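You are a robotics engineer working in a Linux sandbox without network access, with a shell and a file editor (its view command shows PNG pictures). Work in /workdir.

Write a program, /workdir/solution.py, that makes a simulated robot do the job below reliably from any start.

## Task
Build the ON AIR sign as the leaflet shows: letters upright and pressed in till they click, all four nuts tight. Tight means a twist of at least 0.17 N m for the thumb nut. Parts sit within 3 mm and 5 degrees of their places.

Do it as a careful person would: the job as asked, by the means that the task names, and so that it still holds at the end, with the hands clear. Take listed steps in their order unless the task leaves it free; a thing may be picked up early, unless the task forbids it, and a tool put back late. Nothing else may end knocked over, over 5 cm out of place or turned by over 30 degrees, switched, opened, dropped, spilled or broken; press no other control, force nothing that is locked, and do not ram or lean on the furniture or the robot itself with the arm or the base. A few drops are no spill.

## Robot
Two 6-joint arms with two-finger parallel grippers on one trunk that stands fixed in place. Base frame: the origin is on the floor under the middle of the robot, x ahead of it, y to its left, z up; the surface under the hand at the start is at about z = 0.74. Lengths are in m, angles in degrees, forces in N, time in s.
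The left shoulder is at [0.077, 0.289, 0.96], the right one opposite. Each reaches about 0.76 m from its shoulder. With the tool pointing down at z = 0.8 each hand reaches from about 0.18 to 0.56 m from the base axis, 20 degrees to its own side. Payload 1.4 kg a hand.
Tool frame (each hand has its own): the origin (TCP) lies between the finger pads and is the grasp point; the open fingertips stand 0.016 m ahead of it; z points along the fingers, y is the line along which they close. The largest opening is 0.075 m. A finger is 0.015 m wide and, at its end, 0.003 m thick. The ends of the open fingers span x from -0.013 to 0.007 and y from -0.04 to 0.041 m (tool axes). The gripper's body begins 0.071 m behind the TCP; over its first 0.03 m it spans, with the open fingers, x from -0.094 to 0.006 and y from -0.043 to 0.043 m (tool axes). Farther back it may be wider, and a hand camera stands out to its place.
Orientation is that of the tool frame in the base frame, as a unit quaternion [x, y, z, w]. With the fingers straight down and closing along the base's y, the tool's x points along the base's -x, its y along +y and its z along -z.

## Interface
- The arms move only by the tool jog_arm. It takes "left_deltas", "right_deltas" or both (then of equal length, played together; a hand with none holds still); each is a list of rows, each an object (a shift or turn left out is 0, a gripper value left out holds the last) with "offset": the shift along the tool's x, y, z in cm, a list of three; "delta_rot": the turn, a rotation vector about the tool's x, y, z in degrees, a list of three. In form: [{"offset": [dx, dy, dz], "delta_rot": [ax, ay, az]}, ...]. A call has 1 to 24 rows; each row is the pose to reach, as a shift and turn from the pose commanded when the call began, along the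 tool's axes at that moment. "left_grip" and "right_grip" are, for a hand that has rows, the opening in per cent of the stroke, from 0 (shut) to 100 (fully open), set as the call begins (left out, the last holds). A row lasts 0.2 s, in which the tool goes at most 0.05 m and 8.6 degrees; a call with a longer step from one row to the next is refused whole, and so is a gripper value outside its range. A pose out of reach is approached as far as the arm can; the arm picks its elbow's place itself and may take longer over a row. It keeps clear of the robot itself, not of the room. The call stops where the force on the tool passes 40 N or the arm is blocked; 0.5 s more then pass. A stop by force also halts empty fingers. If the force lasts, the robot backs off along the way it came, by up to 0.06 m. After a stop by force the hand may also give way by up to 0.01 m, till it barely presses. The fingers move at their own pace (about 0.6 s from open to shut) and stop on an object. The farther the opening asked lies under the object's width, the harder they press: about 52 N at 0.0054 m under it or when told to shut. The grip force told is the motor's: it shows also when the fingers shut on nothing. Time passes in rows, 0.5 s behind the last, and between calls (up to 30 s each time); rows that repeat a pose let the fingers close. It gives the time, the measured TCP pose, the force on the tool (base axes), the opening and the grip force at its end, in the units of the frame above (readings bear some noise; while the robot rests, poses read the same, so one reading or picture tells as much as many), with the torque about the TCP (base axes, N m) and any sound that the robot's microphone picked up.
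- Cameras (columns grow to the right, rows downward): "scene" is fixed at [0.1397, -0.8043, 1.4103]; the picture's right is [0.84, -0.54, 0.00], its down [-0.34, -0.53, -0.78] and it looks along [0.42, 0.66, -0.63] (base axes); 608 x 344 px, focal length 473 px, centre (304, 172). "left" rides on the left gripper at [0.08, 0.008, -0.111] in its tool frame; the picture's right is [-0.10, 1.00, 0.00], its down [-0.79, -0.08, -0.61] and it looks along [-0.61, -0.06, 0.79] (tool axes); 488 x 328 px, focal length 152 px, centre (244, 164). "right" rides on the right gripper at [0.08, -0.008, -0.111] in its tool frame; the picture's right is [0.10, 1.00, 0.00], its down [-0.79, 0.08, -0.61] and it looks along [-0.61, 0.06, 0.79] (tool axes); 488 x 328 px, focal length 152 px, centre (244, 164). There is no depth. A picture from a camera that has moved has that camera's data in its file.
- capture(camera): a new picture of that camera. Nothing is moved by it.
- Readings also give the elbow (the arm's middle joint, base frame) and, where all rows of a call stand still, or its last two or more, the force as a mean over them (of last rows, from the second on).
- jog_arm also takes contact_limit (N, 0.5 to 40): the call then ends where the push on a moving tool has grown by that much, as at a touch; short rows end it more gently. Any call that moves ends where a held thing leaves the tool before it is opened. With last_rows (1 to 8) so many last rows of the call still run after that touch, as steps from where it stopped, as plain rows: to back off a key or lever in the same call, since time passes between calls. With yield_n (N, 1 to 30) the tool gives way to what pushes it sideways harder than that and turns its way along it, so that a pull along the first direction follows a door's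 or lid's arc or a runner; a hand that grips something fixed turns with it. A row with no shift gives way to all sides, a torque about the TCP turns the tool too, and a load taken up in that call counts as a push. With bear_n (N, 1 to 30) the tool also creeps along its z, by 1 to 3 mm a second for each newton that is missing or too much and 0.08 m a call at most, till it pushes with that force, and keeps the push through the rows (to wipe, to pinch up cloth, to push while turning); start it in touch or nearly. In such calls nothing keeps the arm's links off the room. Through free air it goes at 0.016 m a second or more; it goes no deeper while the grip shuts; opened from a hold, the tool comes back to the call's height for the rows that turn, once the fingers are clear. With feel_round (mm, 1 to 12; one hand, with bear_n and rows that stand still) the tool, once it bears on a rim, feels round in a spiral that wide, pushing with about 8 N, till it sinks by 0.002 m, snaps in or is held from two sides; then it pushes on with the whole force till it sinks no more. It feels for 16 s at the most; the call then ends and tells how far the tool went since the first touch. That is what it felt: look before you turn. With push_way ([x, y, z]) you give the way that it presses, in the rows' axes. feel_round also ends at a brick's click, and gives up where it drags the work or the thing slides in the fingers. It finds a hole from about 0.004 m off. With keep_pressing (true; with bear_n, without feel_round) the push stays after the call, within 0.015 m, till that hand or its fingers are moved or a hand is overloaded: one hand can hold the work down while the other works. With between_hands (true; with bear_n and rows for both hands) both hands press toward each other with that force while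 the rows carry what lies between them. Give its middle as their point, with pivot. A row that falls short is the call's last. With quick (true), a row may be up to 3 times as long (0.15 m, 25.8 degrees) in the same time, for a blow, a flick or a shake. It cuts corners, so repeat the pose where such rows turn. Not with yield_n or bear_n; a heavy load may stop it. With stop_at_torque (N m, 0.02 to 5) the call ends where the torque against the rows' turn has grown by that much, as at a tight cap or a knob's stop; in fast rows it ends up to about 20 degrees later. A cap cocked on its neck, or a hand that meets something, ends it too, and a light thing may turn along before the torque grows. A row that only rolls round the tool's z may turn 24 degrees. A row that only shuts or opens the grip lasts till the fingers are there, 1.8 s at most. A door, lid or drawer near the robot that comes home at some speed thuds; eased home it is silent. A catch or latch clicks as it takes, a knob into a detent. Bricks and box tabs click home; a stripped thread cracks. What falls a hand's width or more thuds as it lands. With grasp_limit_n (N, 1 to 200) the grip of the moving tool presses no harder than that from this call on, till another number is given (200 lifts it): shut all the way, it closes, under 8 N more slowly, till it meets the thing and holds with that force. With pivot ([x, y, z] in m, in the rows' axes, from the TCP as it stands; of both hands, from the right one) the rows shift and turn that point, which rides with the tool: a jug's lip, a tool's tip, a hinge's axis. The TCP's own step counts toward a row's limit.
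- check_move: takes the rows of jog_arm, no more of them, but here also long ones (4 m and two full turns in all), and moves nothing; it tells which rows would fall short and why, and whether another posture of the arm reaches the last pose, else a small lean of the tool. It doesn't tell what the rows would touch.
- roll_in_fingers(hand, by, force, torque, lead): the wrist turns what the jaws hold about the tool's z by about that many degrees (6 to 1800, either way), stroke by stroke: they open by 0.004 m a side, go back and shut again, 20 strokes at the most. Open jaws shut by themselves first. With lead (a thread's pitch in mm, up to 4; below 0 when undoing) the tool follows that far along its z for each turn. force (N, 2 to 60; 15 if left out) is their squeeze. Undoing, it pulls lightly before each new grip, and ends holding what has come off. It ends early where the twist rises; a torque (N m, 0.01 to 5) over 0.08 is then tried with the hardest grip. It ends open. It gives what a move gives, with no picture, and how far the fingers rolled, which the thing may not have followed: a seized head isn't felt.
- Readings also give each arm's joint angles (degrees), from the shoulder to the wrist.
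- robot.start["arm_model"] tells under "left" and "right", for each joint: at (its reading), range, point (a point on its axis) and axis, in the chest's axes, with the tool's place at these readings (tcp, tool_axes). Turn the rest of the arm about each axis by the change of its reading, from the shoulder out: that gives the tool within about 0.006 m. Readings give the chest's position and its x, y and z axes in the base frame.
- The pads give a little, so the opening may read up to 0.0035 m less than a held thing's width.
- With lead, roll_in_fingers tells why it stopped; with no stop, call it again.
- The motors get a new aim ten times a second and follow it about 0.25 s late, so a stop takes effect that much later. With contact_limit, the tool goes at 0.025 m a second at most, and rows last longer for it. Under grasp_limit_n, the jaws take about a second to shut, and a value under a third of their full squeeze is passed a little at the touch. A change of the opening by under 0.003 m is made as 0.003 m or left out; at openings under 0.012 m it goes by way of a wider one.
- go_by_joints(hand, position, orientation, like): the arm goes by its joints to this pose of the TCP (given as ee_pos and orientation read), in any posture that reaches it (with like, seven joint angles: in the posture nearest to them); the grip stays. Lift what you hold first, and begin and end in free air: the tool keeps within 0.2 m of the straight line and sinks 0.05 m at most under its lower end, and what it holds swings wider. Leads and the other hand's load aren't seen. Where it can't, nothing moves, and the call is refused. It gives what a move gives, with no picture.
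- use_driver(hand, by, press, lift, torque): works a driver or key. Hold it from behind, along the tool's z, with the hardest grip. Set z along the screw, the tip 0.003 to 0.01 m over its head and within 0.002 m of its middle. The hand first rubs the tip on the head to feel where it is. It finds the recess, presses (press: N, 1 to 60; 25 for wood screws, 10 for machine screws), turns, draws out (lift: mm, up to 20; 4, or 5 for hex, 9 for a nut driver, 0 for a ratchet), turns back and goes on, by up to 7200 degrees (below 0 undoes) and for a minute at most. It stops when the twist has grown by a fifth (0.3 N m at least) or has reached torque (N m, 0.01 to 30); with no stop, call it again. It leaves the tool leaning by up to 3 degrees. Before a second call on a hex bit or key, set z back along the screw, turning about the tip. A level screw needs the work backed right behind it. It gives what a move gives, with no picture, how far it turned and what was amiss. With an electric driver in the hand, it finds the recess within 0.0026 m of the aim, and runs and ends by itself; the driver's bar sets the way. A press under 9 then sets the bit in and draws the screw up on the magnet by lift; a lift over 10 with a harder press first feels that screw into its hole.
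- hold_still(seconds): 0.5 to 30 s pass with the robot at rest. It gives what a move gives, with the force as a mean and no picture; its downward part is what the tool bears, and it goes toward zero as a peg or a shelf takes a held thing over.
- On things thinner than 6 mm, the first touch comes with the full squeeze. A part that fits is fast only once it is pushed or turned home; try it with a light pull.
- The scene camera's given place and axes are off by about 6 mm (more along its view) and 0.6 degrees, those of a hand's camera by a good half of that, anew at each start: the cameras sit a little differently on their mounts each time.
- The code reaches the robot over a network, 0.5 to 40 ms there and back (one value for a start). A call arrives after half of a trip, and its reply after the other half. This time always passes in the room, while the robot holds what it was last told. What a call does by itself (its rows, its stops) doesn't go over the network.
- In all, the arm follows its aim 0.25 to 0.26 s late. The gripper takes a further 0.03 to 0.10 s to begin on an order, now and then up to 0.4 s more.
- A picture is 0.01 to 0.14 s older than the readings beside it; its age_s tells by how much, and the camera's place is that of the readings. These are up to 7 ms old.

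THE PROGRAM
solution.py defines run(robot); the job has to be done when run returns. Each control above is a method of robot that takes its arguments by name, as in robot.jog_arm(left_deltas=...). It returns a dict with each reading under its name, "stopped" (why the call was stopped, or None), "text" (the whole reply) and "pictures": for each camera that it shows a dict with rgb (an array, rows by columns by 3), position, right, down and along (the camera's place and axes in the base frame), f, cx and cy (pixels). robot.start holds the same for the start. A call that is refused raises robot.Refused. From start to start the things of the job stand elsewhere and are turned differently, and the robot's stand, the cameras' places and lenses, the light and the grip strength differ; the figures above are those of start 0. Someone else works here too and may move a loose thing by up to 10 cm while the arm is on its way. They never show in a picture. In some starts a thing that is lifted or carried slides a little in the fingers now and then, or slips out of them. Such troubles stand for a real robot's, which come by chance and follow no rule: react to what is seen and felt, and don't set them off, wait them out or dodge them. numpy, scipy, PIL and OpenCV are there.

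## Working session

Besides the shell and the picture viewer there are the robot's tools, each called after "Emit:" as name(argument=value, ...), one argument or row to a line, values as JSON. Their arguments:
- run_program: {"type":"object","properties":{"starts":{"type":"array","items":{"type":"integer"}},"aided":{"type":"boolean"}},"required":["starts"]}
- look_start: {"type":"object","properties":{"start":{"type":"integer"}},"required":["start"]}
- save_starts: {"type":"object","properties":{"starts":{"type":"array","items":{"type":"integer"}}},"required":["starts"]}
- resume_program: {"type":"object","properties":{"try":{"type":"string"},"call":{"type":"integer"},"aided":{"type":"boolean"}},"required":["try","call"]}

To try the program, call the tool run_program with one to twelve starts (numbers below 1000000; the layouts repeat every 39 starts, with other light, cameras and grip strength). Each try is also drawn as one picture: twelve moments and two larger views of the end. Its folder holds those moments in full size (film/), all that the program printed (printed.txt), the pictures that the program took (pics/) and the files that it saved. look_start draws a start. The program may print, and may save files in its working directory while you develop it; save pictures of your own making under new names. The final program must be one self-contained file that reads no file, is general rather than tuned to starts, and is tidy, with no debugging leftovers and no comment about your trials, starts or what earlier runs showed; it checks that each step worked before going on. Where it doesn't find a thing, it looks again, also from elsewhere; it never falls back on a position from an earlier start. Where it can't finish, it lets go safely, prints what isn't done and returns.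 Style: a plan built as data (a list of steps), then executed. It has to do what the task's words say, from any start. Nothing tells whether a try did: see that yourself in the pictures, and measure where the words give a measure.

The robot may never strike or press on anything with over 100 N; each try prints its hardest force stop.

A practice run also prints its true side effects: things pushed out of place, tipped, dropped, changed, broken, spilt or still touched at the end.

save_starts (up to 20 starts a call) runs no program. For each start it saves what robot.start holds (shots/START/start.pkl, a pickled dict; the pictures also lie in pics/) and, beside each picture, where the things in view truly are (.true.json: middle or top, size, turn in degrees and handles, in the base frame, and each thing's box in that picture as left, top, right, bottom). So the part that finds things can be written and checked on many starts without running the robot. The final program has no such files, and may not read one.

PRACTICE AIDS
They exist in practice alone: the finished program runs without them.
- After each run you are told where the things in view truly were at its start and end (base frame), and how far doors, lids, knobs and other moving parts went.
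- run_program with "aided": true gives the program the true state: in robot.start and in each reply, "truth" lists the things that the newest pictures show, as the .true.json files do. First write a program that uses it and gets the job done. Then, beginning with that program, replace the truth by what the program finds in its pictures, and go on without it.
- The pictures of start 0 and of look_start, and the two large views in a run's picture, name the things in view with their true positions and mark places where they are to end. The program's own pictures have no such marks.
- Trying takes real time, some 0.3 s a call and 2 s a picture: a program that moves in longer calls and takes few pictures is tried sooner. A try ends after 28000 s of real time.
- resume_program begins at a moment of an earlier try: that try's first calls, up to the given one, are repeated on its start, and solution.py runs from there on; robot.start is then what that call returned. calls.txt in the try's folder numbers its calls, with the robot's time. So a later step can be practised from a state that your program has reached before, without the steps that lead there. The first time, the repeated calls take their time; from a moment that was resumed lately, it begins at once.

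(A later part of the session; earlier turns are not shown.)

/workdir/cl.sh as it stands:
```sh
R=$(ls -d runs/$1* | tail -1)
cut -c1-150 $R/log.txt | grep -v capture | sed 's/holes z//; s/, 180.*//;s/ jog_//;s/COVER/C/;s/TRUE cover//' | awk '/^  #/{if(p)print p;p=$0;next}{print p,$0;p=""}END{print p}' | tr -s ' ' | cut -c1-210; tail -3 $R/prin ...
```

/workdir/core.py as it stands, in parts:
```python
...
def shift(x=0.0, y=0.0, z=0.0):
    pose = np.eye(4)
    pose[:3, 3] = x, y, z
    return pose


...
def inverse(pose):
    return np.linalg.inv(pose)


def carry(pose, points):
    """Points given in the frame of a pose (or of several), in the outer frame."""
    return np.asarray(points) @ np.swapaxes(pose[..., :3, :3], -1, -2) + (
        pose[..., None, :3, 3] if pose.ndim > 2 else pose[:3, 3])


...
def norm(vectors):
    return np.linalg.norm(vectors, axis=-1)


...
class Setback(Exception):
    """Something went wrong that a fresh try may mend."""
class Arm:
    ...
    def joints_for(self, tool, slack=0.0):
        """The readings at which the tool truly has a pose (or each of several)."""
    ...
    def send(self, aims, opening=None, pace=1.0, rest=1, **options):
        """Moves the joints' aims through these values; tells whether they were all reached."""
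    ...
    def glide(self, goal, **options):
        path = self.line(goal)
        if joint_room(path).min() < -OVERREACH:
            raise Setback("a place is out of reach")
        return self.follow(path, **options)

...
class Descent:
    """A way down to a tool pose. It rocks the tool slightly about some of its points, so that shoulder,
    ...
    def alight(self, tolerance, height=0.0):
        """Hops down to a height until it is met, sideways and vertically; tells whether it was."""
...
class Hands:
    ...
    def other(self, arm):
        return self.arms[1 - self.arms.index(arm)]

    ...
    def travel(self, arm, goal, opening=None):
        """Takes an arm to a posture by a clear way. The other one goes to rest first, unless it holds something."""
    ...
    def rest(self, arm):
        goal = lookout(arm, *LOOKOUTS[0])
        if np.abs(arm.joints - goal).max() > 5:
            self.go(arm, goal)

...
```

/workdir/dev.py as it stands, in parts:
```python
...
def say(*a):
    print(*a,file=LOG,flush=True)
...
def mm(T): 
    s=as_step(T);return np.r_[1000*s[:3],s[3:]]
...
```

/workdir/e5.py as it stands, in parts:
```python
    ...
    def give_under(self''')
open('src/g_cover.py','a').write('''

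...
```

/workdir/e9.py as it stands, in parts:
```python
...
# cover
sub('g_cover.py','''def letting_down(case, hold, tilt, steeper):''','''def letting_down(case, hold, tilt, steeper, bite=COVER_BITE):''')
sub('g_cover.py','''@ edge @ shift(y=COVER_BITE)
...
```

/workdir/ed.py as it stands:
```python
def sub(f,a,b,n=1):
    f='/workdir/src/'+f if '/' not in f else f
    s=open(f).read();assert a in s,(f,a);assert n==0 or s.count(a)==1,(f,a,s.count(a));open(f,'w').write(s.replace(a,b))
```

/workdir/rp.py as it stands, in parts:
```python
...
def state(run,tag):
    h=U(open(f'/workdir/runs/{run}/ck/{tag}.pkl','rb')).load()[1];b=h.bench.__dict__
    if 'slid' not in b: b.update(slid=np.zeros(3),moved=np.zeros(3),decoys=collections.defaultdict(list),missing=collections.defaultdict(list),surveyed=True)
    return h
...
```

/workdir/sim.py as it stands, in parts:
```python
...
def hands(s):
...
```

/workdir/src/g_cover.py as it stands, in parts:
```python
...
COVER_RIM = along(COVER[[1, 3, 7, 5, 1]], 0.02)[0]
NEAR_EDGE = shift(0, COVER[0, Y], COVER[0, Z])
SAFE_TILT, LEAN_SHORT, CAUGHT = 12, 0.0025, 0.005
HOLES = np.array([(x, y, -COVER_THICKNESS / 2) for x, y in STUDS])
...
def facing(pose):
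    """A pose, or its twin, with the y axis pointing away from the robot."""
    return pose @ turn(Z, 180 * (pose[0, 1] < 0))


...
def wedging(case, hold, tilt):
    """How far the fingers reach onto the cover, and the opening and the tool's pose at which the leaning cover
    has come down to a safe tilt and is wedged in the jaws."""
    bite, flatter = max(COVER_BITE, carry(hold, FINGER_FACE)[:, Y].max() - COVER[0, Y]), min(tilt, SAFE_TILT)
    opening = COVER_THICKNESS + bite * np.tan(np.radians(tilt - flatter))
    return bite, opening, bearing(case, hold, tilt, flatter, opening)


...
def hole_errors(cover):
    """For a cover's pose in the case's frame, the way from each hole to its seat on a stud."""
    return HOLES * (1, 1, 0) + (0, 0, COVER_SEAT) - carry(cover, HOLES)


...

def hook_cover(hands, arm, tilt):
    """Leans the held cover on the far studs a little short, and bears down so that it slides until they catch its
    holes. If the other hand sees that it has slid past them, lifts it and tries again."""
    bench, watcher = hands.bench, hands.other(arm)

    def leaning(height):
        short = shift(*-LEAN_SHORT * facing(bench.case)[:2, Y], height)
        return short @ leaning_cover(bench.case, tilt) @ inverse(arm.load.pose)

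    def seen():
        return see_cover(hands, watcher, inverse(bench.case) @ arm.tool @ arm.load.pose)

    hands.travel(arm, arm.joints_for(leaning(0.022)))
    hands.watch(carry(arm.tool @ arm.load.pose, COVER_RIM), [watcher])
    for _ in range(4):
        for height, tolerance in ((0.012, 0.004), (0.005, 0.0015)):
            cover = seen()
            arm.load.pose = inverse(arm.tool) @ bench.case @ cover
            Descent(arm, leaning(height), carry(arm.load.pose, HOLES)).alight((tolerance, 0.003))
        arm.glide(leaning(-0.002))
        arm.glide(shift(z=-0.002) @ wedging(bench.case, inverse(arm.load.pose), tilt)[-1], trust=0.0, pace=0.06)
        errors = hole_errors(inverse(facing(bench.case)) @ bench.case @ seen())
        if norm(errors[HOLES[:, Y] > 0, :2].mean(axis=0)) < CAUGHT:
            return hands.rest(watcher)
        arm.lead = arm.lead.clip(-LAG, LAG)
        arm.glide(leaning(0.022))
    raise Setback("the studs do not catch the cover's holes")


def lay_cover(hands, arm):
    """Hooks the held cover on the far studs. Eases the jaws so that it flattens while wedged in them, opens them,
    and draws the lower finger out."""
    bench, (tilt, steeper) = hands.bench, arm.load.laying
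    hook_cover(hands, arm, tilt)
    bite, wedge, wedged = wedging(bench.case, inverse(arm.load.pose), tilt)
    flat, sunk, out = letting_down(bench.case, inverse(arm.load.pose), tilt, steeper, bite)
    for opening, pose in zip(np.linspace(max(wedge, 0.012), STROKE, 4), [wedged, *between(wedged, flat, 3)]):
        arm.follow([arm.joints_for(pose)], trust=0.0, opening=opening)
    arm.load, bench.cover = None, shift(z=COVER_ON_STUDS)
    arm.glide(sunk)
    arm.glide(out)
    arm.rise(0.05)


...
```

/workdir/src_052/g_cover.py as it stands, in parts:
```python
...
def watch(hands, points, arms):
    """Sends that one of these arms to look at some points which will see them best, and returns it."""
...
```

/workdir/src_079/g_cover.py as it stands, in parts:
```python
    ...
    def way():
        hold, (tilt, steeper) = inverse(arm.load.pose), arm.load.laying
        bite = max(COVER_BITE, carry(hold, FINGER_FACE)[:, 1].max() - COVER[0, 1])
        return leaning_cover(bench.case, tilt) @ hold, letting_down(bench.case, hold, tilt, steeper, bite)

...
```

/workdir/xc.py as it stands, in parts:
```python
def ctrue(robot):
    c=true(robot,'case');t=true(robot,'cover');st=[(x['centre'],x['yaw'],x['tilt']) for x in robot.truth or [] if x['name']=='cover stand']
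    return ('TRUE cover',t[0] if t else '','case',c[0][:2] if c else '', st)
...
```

```bash
cd /workdir && cp sol_final_a.py solution.py; for s in 233 160 2 4 12 14 21 27 29 32 36 8; do echo "== $s"; python3 - <<E
import re
L=open('runs/095_start$s/log.txt').read().split('\n')
prev=''
for l in L:
    if l.startswith('COVER '): prev=l
    if l.startswith(('HOOK','SETBACK','END')): print('  ',l[:150])
    if l.startswith('FARHOLES') and int(l.split()[1])%3==0: print('  ',re.sub(' +',' ',l)[9:100],'|',re.findall(r'TRUE cover \((.*?)\) case \((.*?)\)',prev))
E
done
```

```text
== 233
   HOOK tilt 24
   3 [ -0.01 -4.95 -16.19 -0.01 -6.26 -15.69] F [1.4 0.3 1. ] | [('[0.464, -0.1, 0.81], -90.0, 160, [0.789, 0.831]', '[0.455, -0.1, 0.768], -90.0')]
   6 [ 0.67 1.77 -9.19 0.69 1.77 -6.05] F [-0.6 -0.1 0.5] | [('[0.457, -0.099, 0.802], -90.0, 158, [0.778, 0.826]', '[0.454, -0.1, 0.768], -90.0')]
   END TRUE cover ([0.457, -0.099, 0.785], -90.0, 158, [0.762, 0.807]) case ([0.454, -0.1, 0.768], -90.0) []
== 160
   HOOK tilt 28
   3 [ 1.49 -3.92 -15.66 1.58 -10.71 -11.94] F [-0.1 -0.2 2. ] | [('[0.381, 0.049, 0.811], -88.0, 156, [0.786, 0.837]', '[0.37, 0.048, 0.768], -90.0')]
   6 [ -0.54 0.99 -11.02 -0.54 0.65 -10.95] F [-1.8 1.3 4.5] | [('[0.371, 0.048, 0.808], -89.0, 156, [0.783, 0.833]', '[0.367, 0.048, 0.768], -89.0')]
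   END TRUE cover ([0.37, 0.047, 0.785], -89.0, 158, [0.762, 0.807]) case ([0.367, 0.048, 0.768], -89.0) []
== 2
   SETBACK the cover is not where it was < carry_out carry_out fit_cover_on_studs take_cover pinch_cover
   HOOK tilt 28
   3 [ -1.31 -8.09 -14.07 -1.26 -3.01 -15.46] F [2.9 0.5 1.7] | [('[0.367, -0.1, 0.812], -92.0, 155, [0.787, 0.837]', '[0.357, -0.099, 0.768], -91.0')]
   6 [ -0.39 1.25 -10.94 -0.39 0.7 -10.97] F [-3.3 0.4 3. ] | [('[0.358, -0.099, 0.808], -91.0, 156, [0.783, 0.833]', '[0.354, -0.098, 0.768], -91.0')]
   END TRUE cover ([0.357, -0.1, 0.787], -91.0, 158, [0.762, 0.812]) case ([0.354, -0.098, 0.768], -91.0) [([0.462, -0.103, 0.752], -88.0, 0)]
== 4
   HOOK tilt 28
   3 [ -0.39 -6.36 -15.12 -0.37 -9.02 -12.65] F [ 2.6 -1.1 1. ] | [('[0.381, 0.048, 0.811], -89.0, 156, [0.787, 0.836]', '[0.37, 0.048, 0.768], -90.0')]
   6 [ -1.18 0.75 -10.49 -1.18 0.85 -10.58] F [-3.2 3.1 4.9] | [('[0.37, 0.047, 0.808], -89.0, 156, [0.783, 0.833]', '[0.367, 0.048, 0.768], -89.0')]
   END TRUE cover ([0.369, 0.047, 0.785], -89.0, 158, [0.762, 0.807]) case ([0.367, 0.048, 0.768], -89.0) []
== 12
   HOOK tilt 28
   3 [ 1.72 -8.46 -13.32 1.74 -5.51 -15.37] F [2.7 0.2 3. ] | [('[0.382, -0.066, 0.811], -92.0, 157, [0.787, 0.836]', '[0.371, -0.068, 0.768], 88.0')]
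   6 [ 1.12 -0.15 -12.84 1.13 1.16 -10.59] F [-3.4 -1.2 4.1] | [('[0.372, -0.067, 0.809], -92.0, 156, [0.783, 0.834]', '[0.368, -0.068, 0.768], 88.0')]
   END TRUE cover ([0.37, -0.067, 0.785], -92.0, 158, [0.762, 0.807]) case ([0.368, -0.068, 0.768], 88.0) [([0.511, -0.098, 0.752], -97.0, 0)]
== 14
   HOOK tilt 16
   3 [ 0.14 -5.19 -15. 0.18 -4.46 -19.84] F [ 1. -0.2 -0.4] | [('[0.481, -0.104, 0.81], -91.0, 166, [0.791, 0.828]', '[0.475, -0.104, 0.768], -91.0')]
   END TRUE cover ([0.477, -0.103, 0.795], -91.0, 158, [0.761, 0.829]) case ([0.474, -0.104, 0.768], -91.0) []
== 21
   HOOK tilt 24
   3 [ -0.67 -4.32 -15.68 -0.66 -1.84 -16.13] F [1. 0.2 0.4] | [('[0.531, 0.054, 0.811], -90.0, 161, [0.79, 0.832]', '[0.525, 0.054, 0.768], -90.0')]
   END TRUE cover ([0.527, 0.054, 0.788], -90.0, 158, [0.762, 0.814]) case ([0.525, 0.054, 0.768], -90.0) []
== 27
   HOOK tilt 28
   3 [ -0.35 -7.6 -14.72 -0.35 -8.18 -13.07] F [3. 0. 1.9] | [('[0.379, -0.071, 0.811], -90.0, 156, [0.787, 0.836]', '[0.367, -0.071, 0.768], -90.0')]
   6 [ 0.05 -3.69 -13.32 0.1 -8.85 -10.82] F [0.7 1.1 1.2] | [('[0.379, -0.07, 0.811], -90.0, 155, [0.786, 0.836]', '[0.365, -0.071, 0.768], -90.0')]
   9 [ -0.09 -2.15 -13.58 -0.04 -7.49 -11.52] F [-0.1 1.2 1.1] | [('[0.378, -0.071, 0.811], -89.0, 156, [0.786, 0.836]', '[0.365, -0.071, 0.768], -90.0')]
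   END TRUE cover ([0.383, -0.073, 0.799], -88.0, 180, [0.797, 0.802]) case ([0.365, -0.071, 0.768], -90.0) []
== 29
   HOOK tilt 24
   3 [ 1.51 -4.48 -15.6 1.51 -5.5 -15.02] F [ 2.1 -0.2 2.3] | [('[0.413, 0.001, 0.81], -90.0, 159, [0.787, 0.833]', '[0.402, 0.0, 0.768], -91.0')]
   6 [ -0.14 1.1 -9.7 0.16 -12.52 -12.58] F [-0.2 -0.7 3.6] | [('[0.398, 0.003, 0.807], -91.0, 158, [0.783, 0.831]', '[0.388, 0.004, 0.768], -94.0')]
   9 [ -1.77 -2.87 -15.54 -1.76 -3.9 -14.53] F [0.4 0.4 0.8] | [('[0.396, 0.002, 0.81], -94.0, 158, [0.787, 0.832]', '[0.379, 0.01, 0.774], -94.0')]
   END TRUE cover ([0.396, 0.001, 0.793], -94.0, 158, [0.77, 0.815]) case ([0.379, 0.01, 0.774], -94.0) []
== 32
   HOOK tilt 28
   SETBACK the cover is not seen where it should be < hook_cover seen see_cover see_cover see_cover
   SETBACK the cover has been moved < carry_out carry_out fit_cover_on_studs take_cover pinch_cover
   SETBACK the cover has been moved < carry_out carry_out fit_cover_on_studs take_cover pinch_cover
== 36
   HOOK tilt 32
   3 [ -0.92 -8.58 -13.7 -0.76 1.19 -12.17] F [0.7 1.4 3.3] | [('[0.364, -0.205, 0.811], -100.0, 153, [0.783, 0.839]', '[0.355, -0.203, 0.768], -98.0')]
   END TRUE cover ([0.366, -0.206, 0.796], -101.0, 158, [0.761, 0.83]) case ([0.355, -0.203, 0.768], -98.0) [([0.495, -0.108, 0.752], -94.0, 0)]
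== 8
   HOOK tilt 24
   3 [ -0.88 -6.63 -14.77 -0.87 -6.95 -14.85] F [ 2.5 -0.5 1.9] | [('[0.411, -0.08, 0.81], -90.0, 159, [0.788, 0.833]', '[0.401, -0.079, 0.768], -90.0')]
   6 [ -1.71 -3.07 -15.27 -1.65 -9.09 -13.6 ] F [-0.3 1.3 2.2] | [('[0.408, -0.08, 0.81], -89.0, 159, [0.788, 0.833]', '[0.398, -0.078, 0.768], -90.0')]
   9 [ -1.51 0.97 -9.79 -1.5 -0.08 -11.47] F [-2. 4.3 1.8] | [('[0.401, -0.08, 0.807], -89.0, 158, [0.783, 0.83]', '[0.398, -0.079, 0.768], -90.0')]
   END TRUE cover ([0.401, -0.08, 0.786], -90.0, 158, [0.762, 0.809]) case ([0.398, -0.079, 0.768], -90.0) []
```

```bash
cd /workdir && for s in 27; do sed -n '/^HOOK/,$p' runs/095_start$s/log.txt | grep -v capture | sed 's/  */ /g; s/TRUE cover//; s/holes z \[[^]]*\]//' | cut -c1-175 | head -75; done; echo; sed -n '/=====STEP 1/,/RECOVERED/p' runs/095_start32/log.txt | sed 's/  */ /g' | cut -c1-200 | head -20
```

```text
HOOK tilt 28
 #49 116.6 jog_ l n=20 [331.2 -64.8 852. ] F [-0.1, -0.1, -1.1] w 0.0048 T -0.05 
 #50 119.4 jog_ r n=11 [ 378. -176.1 935.2] F [-1.76, -0.76, -0.36] w 0.075 T 0.03 
COVER right [ -7.5 6.58 89.31 -29.1 1.61 0.56]   ([0.373, -0.063, 0.827], -90.0, 151, [0.795, 0.86]) case ([0.367, -0.071, 0.768], -90.0) [([0.494, -0.011, 0.752], -88.0, 0)]
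FARHOLES 1 [ 8.08 -0.43 -32.36 8.22 -1.2 -22.89] F [-0.1 -0.1 -1.1]
 #52 120.8 jog_ l n=3 [335.5 -70. 865.1] F [0.0, -0.3, -4.2] w 0.0048 T 0.0 
 #53 122.9 jog_ l n=8 [334.2 -70.7 848.5] F [-0.15, -0.13, -1.12] w 0.0048 T -0.02 
ALIGHT (True, array([1.67, 1.59])) (2.1s)
COVER right [ -0.28 9.36 86.98 -28.13 0.15 -0.23]   ([0.376, -0.071, 0.825], -91.0, 152, [0.796, 0.853]) case ([0.367, -0.071, 0.768], -90.0) [([0.494, -0.011, 0.752], -88.0, 
FARHOLES 2 [ 0.16 -4.67 -26.04 0.17 -3.19 -25.56] F [-0.15 -0.13 -1.12]
 #55 124.2 jog_ l n=3 [336.4 -71.4 858.3] F [0.1, 0.4, -2.8] w 0.0048 T -0.01 
 #56 126.2 jog_ l n=7 [335.1 -70.9 844. ] F [-0.03, -0.62, -0.87] w 0.0048 T 0.0 
 #57 127.3 jog_ l n=3 [334.8 -72.6 859. ] F [-0.3, 0.4, -3.6] w 0.0048 T 0.05 
 #58 129.2 jog_ l n=7 [335.1 -71.8 842. ] F [-0.23, -0.39, -1.3] w 0.0048 T -0.03 
ALIGHT (True, array([0.93, 0.68])) (3.9s)
 #59 130.4 jog_ l n=3 [335.8 -71.6 837.7] F [0.3, 0.4, -0.5] w 0.0048 T -0.01 
 #60 133.7 jog_ l n=14 [333.5 -73. 831.4] F [3.0, 0.0, 1.9] w 0.0048 T -0.28 
COVER right [ 0.5 12.08 72.92 -24.18 0.27 0.16]   ([0.379, -0.071, 0.811], -90.0, 156, [0.787, 0.836]) case ([0.367, -0.071, 0.768], -90.0) [([0.494, -0.011, 0.752], -88.0, 0)
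FARHOLES 3 [ -0.35 -7.6 -14.72 -0.35 -8.18 -13.07] F [3. 0. 1.9]
 #62 135.4 jog_ l n=5 [323.8 -68.4 847.5] F [1.9, -0.2, -1.5] w 0.0048 T -0.11 
COVER right [ -2.55 -1.53 83.79 -30. -0.5 -0.6 ]   ([0.366, -0.068, 0.822], -91.0, 150, [0.79, 0.854]) case ([0.365, -0.071, 0.768], -90.0) [([0.494, -0.011, 0.752], -88.0, 0)
FARHOLES 4 [ 2.07 6.34 -19.84 2.1 8.87 -23.41] F [ 1.9 -0.2 -1.5]
 #64 136.7 jog_ l n=3 [326.2 -72.7 862.6] F [0.6, -0.4, -3.4] w 0.0048 T 0.02 
 #65 138.7 jog_ l n=7 [323.4 -73.4 847.8] F [-0.31, -0.15, -1.18] w 0.0048 T -0.01 
 #66 139.8 jog_ l n=3 [325.9 -73.4 865.2] F [-0.3, 0.8, -3.8] w 0.0048 T 0.0 
 #67 141.9 jog_ l n=8 [325.7 -70.4 850.4] F [-0.52, 0.12, -1.21] w 0.0048 T 0.03 
ALIGHT (True, array([2.14, 0.08])) (4.4s)
COVER right [ 1.14 -1.21 87.79 -28.38 -0.14 -0.15]   ([0.367, -0.071, 0.826], -91.0, 152, [0.797, 0.856]) case ([0.365, -0.071, 0.768], -90.0) [([0.494, -0.011, 0.752], -88.0,
FARHOLES 5 [ -1.25 6.42 -26.01 -1.25 7.03 -26.95] F [-0.52 0.12 -1.21]
 #69 143.2 jog_ l n=3 [328.9 -68. 858. ] F [-1.0, 1.5, -3.6] w 0.0048 T 0.02 
 #70 145.3 jog_ l n=8 [329.5 -67.3 841.5] F [-0.6, 0.38, -1.2] w 0.0048 T -0.01 
 #71 146.5 jog_ l n=3 [331.2 -71.5 860.5] F [-0.8, 0.6, -4.1] w 0.0048 T 0.01 
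 #72 148.4 jog_ l n=7 [330.1 -69.9 844.4] F [-0.06, -0.27, -1.24] w 0.0048 T 0.03 
ALIGHT (True, array([1.41, 1.07])) (4.2s)
 #73 149.6 jog_ l n=3 [329.9 -70.5 839.1] F [0.5, 0.7, -0.5] w 0.0048 T -0.02 
 #74 152.3 jog_ l n=11 [333.5 -72.5 831.2] F [0.7, 1.1, 1.2] w 0.0048 T -0.05 
COVER right [ 0.56 10.63 71.42 -24.75 0.24 0.99]   ([0.379, -0.07, 0.811], -90.0, 155, [0.786, 0.836]) case ([0.365, -0.071, 0.768], -90.0) [([0.494, -0.011, 0.752], -88.0, 0)
FARHOLES 6 [ 0.05 -3.69 -13.32 0.1 -8.85 -10.82] F [0.7 1.1 1.2]
 #76 154.0 jog_ l n=5 [325.8 -70.1 851.1] F [1.2, -2.2, -4.4] w 0.0048 T -0.04 
COVER right [ 0.95 -1.55 86.17 -30.24 -1.39 -0.33]   ([0.367, -0.071, 0.825], -90.0, 150, [0.79, 0.86]) case ([0.365, -0.071, 0.768], -90.0) [([0.494, -0.011, 0.752], -88.0, 0
FARHOLES 7 [ -1.48 7.82 -19.9 -1.38 7.6 -27.87] F [ 1.2 -2.2 -4.4]
 #78 155.3 jog_ l n=3 [330. -70.2 866.3] F [0.4, 0.5, -2.8] w 0.0048 T 0.01 
 #79 157.5 jog_ l n=8 [329.7 -69.3 851.4] F [-0.35, -0.05, -1.18] w 0.0048 T 0.01 
ALIGHT (True, array([1.37, 0.44])) (2.3s)
COVER right [ -0.23 1.89 89.42 -28.76 0.32 -0.15]   ([0.371, -0.07, 0.827], -91.0, 152, [0.8, 0.855]) case ([0.365, -0.071, 0.768], -90.0) [([0.494, -0.011, 0.752], -88.0, 0)]
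FARHOLES 8 [ 0.2 3.13 -28.67 0.2 4.38 -27.14] F [-0.35 -0.05 -1.18]
 #81 158.7 jog_ l n=3 [329.4 -70.5 854.8] F [0.1, 0.3, -3.6] w 0.0048 T -0.04 
 #82 160.7 jog_ l n=7 [329.3 -70.9 841.8] F [0.02, -0.3, -1.42] w 0.0048 T -0.04 
ALIGHT (True, array([1.1 , 0.77])) (2.0s)
 #83 161.8 jog_ l n=3 [330.5 -71.1 838.4] F [-0.3, 1.2, -0.5] w 0.0048 T 0.0 
 #84 164.9 jog_ l n=13 [332.7 -72.7 831.5] F [-0.1, 1.2, 1.1] w 0.0048 T -0.08 
COVER right [ 0.7 9.18 71.88 -24.74 0.15 1.01]   ([0.378, -0.071, 0.811], -89.0, 156, [0.786, 0.836]) case ([0.365, -0.071, 0.768], -90.0) [([0.494, -0.011, 0.752], -88.0, 0)]
FARHOLES 9 [ -0.09 -2.15 -13.58 -0.04 -7.49 -11.52] F [-0.1 1.2 1.1]
 #86 167.8 jog_ r n=11 [ 267.5 -419.8 931.2] F [0.69, -0.01, -0.02] w 0.075 T 0.01 
 #87 169.0 jog_ l n=3 {'left_grip': 18.37474508039758} [330.1 -72.6 826. ] F [0.4, 0.6, -0.4] w 0.0137 T 0.01 
 #88 170.1 jog_ l n=3 {'left_grip': 45.58316338693172} [331.3 -72.2 826.1] F [0.2, 0.6, -1.2] w 0.0337 T 0.02 
 #89 171.3 jog_ l n=3 {'left_grip': 72.79158169346586} [336.5 -74.9 833.4] F [-0.3, 0.6, -0.9] w 0.0547 T 0.04 
 #90 172.4 jog_ l n=3 {'left_grip': 100.0} [339.4 -74.6 833.9] F [-0.4, -0.3, 0.0] w 0.0749 T 0.0 
 #91 173.8 jog_ l n=4 [340.8 -76.9 830.5] F [-0.5, 0.4, 1.0] w 0.0748 T 0.02 
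 #92 175.3 jog_ l n=5 [313.4 -71.5 820.4] F [-0.2, 0.4, -0.9] w 0.0748 T 0.03 
 #93 177.2 jog_ l n=7 [314.2 -70.4 868.9] F [-0.6, -1.0, -2.0] w 0.0748 T 0.01 
 #94 182.0 jog_ l n=21 [264.5 418.6 929.1] F [-0.39, -0.09, -0.99] w 0.0748 T -0.06 
END  ([0.383, -0.073, 0.799], -88.0, 180, [0.797, 0.802]) case ([0.365, -0.071, 0.768], -90.0) []

=====STEP 1 lay the cover over the studs cpu 46 real 278 sim 65.7
CHECKPOINT s1 40
COVERWAY right [ 0. -46.34 0. -89. 15.69 -15.69] 0
 #41 96.8 jog_ r n=1 {'grasp_limit_n': 200, 'right_grip': 48.0} [ 269.3 -416.7 927.8] F [1.12, -0.22, 0.3] w 0.036 T 0.0 
 #42 100.6 jog_ r n=16 [ 487.6 -204.3 886.7] F [-3.07, -1.44, -0.65] w 0.036 T 0.0 
 #43 104.2 jog_ l n=15 [485.1 62.4 942.8] F [-2.84, 1.14, -0.98] w 0.075 T 0.01 
 #44 capture 19
 #45 107.9 jog_ l n=15 [270. 420.7 926.1] F [1.29, 0.6, -0.06] w 0.075 T -0.01 
 #46 109.8 jog_ r n=7 [ 487.5 -205.5 846. ] F [-0.3, -0.1, 1.4] w 0.036 T -0.02 
 #47 111.4 jog_ r n=5 {'grasp_limit_n': 200, 'right_grip': 0.0} [ 488.1 -204.9 846.3] F [0.66, 0.46, -0.03] w 0.0047 T -0.04 
 #48 112.9 jog_ r n=5 [ 487.6 -205.2 881.5] F [-0.3, 0.4, -0.5] w 0.0 T -0.01 stopped in row 5 (right hand): the held thing left the tool; the commanded pose is now the measured one
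HOOK tilt 28
 #49 117.0 jog_ r n=17 [ 322.3 -122.2 854. ] F [0.0, 0.4, 0.7] w 0.0 T -0.03 
 #50 120.4 jog_ l n=14 [417.1 67. 897.5] F [-3.06, 1.38, -0.9] w 0.075 T 0.0 
 #51 capture 20
SETBACK the cover is not seen where it should be < hook_cover seen see_cover see_cover see_cover
CHECKPOINT r51 51
 #52 124.1 jog_ l n=14 [270. 421.1 926.6] F [1.16, 0.55, -0.02] w 0.075 T 0.02 
 #53 128.0 jog_ r n=17 [ 268.4 -417.3 927. ] F [0.07, 0.36, -0.83] w 0.0 T -0.01 
 #54 129.8 jog_ l n=6 [247. 400. 926.] F [0.76, 0.56, 0.24] w 0.075 T -0.01 
```

```bash
cd /workdir && cat > t_h.py <<'E'
from ed import sub
s=open('src/g_cover.py').read()
a=s.index('def hook_cover(');b=s.index('def lay_cover(')
new='''def hook_cover(hands, arm, tilt):
    """Leans the held cover on the far studs a little short, and bears down so that it slides until they catch its
    holes. While the other hand sees a hole off its stud, slides the cover that way."""
    bench, watcher = hands.bench, hands.other(arm)

    def leaning(height):
        short = shift(*-LEAN_SHORT * facing(bench.case)[:2, Y], height)
        return short @ leaning_cover(bench.case, tilt) @ inverse(arm.load.pose)

    def seen():
        cover = see_cover(hands, watcher, inverse(bench.case) @ arm.tool @ arm.load.pose)
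        return bench.case @ cover

    hands.travel(arm, arm.joints_for(leaning(0.022)))
    hands.watch(carry(arm.tool @ arm.load.pose, COVER_RIM), [watcher])
    for height, tolerance in ((0.012, 0.004), (0.005, 0.0015)):
        cover = seen()
        arm.load.pose = inverse(arm.tool) @ cover
        Descent(arm, leaning(height), carry(arm.load.pose, HOLES)).alight((tolerance, 0.003))
    arm.glide(leaning(-0.002))
    arm.glide(shift(z=-0.002) @ wedging(bench.case, inverse(arm.load.pose), tilt)[-1], trust=0.0, pace=0.06)
    for _ in range(12):
        cover = seen()
        case = facing(bench.case)
        errors = hole_errors(inverse(case) @ cover)[HOLES[:, Y] > 0, :2] - HOOKED
        if (np.abs(errors) < HOOKED_PLAY).all():
            return hands.rest(watcher)
        slide = case[:2, :2] @ np.clip(0.7 * errors[norm(errors).argmax()], -0.003, 0.003)
        start, end = arm.joints_for(np.array([arm.tool, shift(*slide) @ arm.tool]))
        arm.send([arm.joints + arm.lead + end - start], pace=0.06)
    raise Setback("the studs do not catch the cover's holes")


'''
open('src/g_cover.py','w').write(s[:a]+new+s[b:])
sub('g_cover.py','SAFE_TILT, LEAN_SHORT, CAUGHT = 12, 0.0025, 0.005','SAFE_TILT, LEAN_SHORT = 12, 0.0035\nHOOKED, HOOKED_PLAY = (0, 0.0008), (0.003, 0.0022)')
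E
python3 t_h.py; cat > x13.py <<'E'
PLAN=[PLAN[0],PLAN[10]]
TRIES=6
_hc=hook_cover;_sc2=see_cover;NS=[0];_lc=leaning_cover
def hook_cover(hands,arm,tilt):
    global LEAN_SHORT,leaning_cover
    k=int(abs(hands.robot.start['left_ee_pos'][0])*1e4+abs(hands.robot.start['right_ee_pos'][1])*1e4)%4
    LEAN_SHORT,dx=[(-0.005,0),(-0.003,0.004),(-0.007,-0.002),(0.011,0.002)][k]
    def lc(case,t): return shift(*dx*case[:2,0])@_lc(case,t)
    leaning_cover=lc
    say('HOOK tilt',tilt,LEAN_SHORT,dx)
    try: return _hc(hands,arm,tilt)
    finally: leaning_cover=_lc
def see_cover(hands,arm,expected):
    NS[0]+=1
    r=_sc2(hands,arm,expected);b=hands.bench
    e=hole_errors(inverse(facing(b.case))@b.case@r);say('FARHOLES',NS[0],np.round(1000*e[HOLES[:,1]>0].ravel(),1),'F',hands.other(arm).force)
    return r
def seat_cover(hands):
    for a in hands.arms: hands.rest(a)
    hands.robot.capture(camera='scene');say('END',*ctrue(hands.robot))
def look_at_stand(hands): pass
E
python3 build.py dev.py xc.py xr.py x13.py; sed -n '/RECOVERED/,$p' runs/095_start32/log.txt | grep -v "jog_\|capture" | sed 's/  */ /g' | cut -c1-200 | head; grep -n "def see_stand" -A24 src/d_bench.py; tail -3 runs/095_start32/log.txt; python3 - <<'E'
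from rp import *
import glob
for f in sorted(glob.glob('runs/095_start32/ck/[0-9]*.pkl'),key=lambda f:int(f.split('/')[-1][:-4]))[17:]:
    k=f.split('/')[-1][:-4];h=state('095_start32',k);print(k,np.round(mm(h.bench.stand)[[0,1,5]]),[t['centre']+[t['tilt']] for t in h.truth if t['name']=='clear cover'],end='; ')
E
```

```text
import ok
RECOVERED [('A', [300, 185], 5), ('R', [237, 5], 7), ('nut', [255, -85], 2), ('O', [487, 111], 7), ('N', [576, -71], 5), ('sleeve', [408, -366], 2), ('I', [392, 277], 5), ('sleeve', [268, -171], 4), (
COVERWAY right [ 40. -45.72 0. -87.75 23.51 -23.51] 0
SETBACK the cover has been moved < carry_out carry_out fit_cover_on_studs take_cover pinch_cover
CHECKPOINT r83 83
LOOK case [ 3.45 -0.55 -1. -0.19] (0.5s)
LOOK (0.4s)
LOOK (0.5s)
LOOK case [-0.43 -0.21 -0.27 -0.09] (0.6s)
LOOK case [ 0.34 1.17 -0.03 0.04] (0.6s)
LOOK case [ 0.95 -0.87 -0.7 -0.19] (0.4s)
268:    def see_stand(self, views):
269-        """Finds the cover in its stand where it was or, with several views, anywhere. Tells whether it did."""
270-        starts = [self.stand, find_stand(views) if len(views) > 1 else None]
271-        agreed, pose = max((self.fit_stand(views, start) for start in starts if start is not None),
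272-                           key=lambda fit: fit[0], default=(0, None))
273-        if agreed >= 25:
274-            self.stand, self.depth = pose, max(self.depth, carry(pose, COVER)[:, 0].max())
275-        return agreed >= 25
276-
277-    def see_rack(self, view):
278-        """Finds the stand itself, which the cover may have dragged along."""
279-        others = [carry(self.case, CASE)] + self.veils()
280-        others += [] if self.cover is None else [carry(self.case @ self.cover, COVER)]
281-        rack, lengthwise = find_rack(view, self.rack, others, 0.012 if self.cover_in_stand else 0.04), self.stand[:3, X]
282-        if self.cover_in_stand:
283-            self.slid = lengthwise * (place_of(self.stand - rack) @ lengthwise)
284-        else:
285-            self.stand, self.slid = rack, np.zeros(3)
286-
287-    def see_table(self, views):
288-        """Maps where these views show bare table."""
289-        plans = [Plan(view, TABLE, 0.005) for view in views]
290-        bare = np.zeros(plans[0].seen.shape, bool)
291-        for plan in plans:
292-            rgb = plan.draw(plan.view.rgb)
SETBACK the cover has been moved < carry_out carry_out fit_cover_on_studs take_cover pinch_cover
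  #115 268.4 jog_ r n=16  [ 266.8 -419.5  928. ] F [1.59, -0.71, 0.43] w 0.036 T 0.02 
  #116 272.3 jog_ l n=17  [269.6 418.8 928.9] F [1.49, 0.54, 0.2] w 0.075 T 0.01 Traceback (most recent call last):
  File "<stdin>", line 4, in <module>
  File "/workdir/rp.py", line 17, in mm
    s=as_step(T);return np.r_[1000*s[:3],s[3:]]
  File "/workdir/core.py", line 54, in as_step
    rotation = Rotation.from_matrix(pose[..., :3, :3]).as_rotvec(degrees=True)
                                    ~~~~^^^^^^^^^^^^^
TypeError: 'NoneType' object is not subscriptable
```

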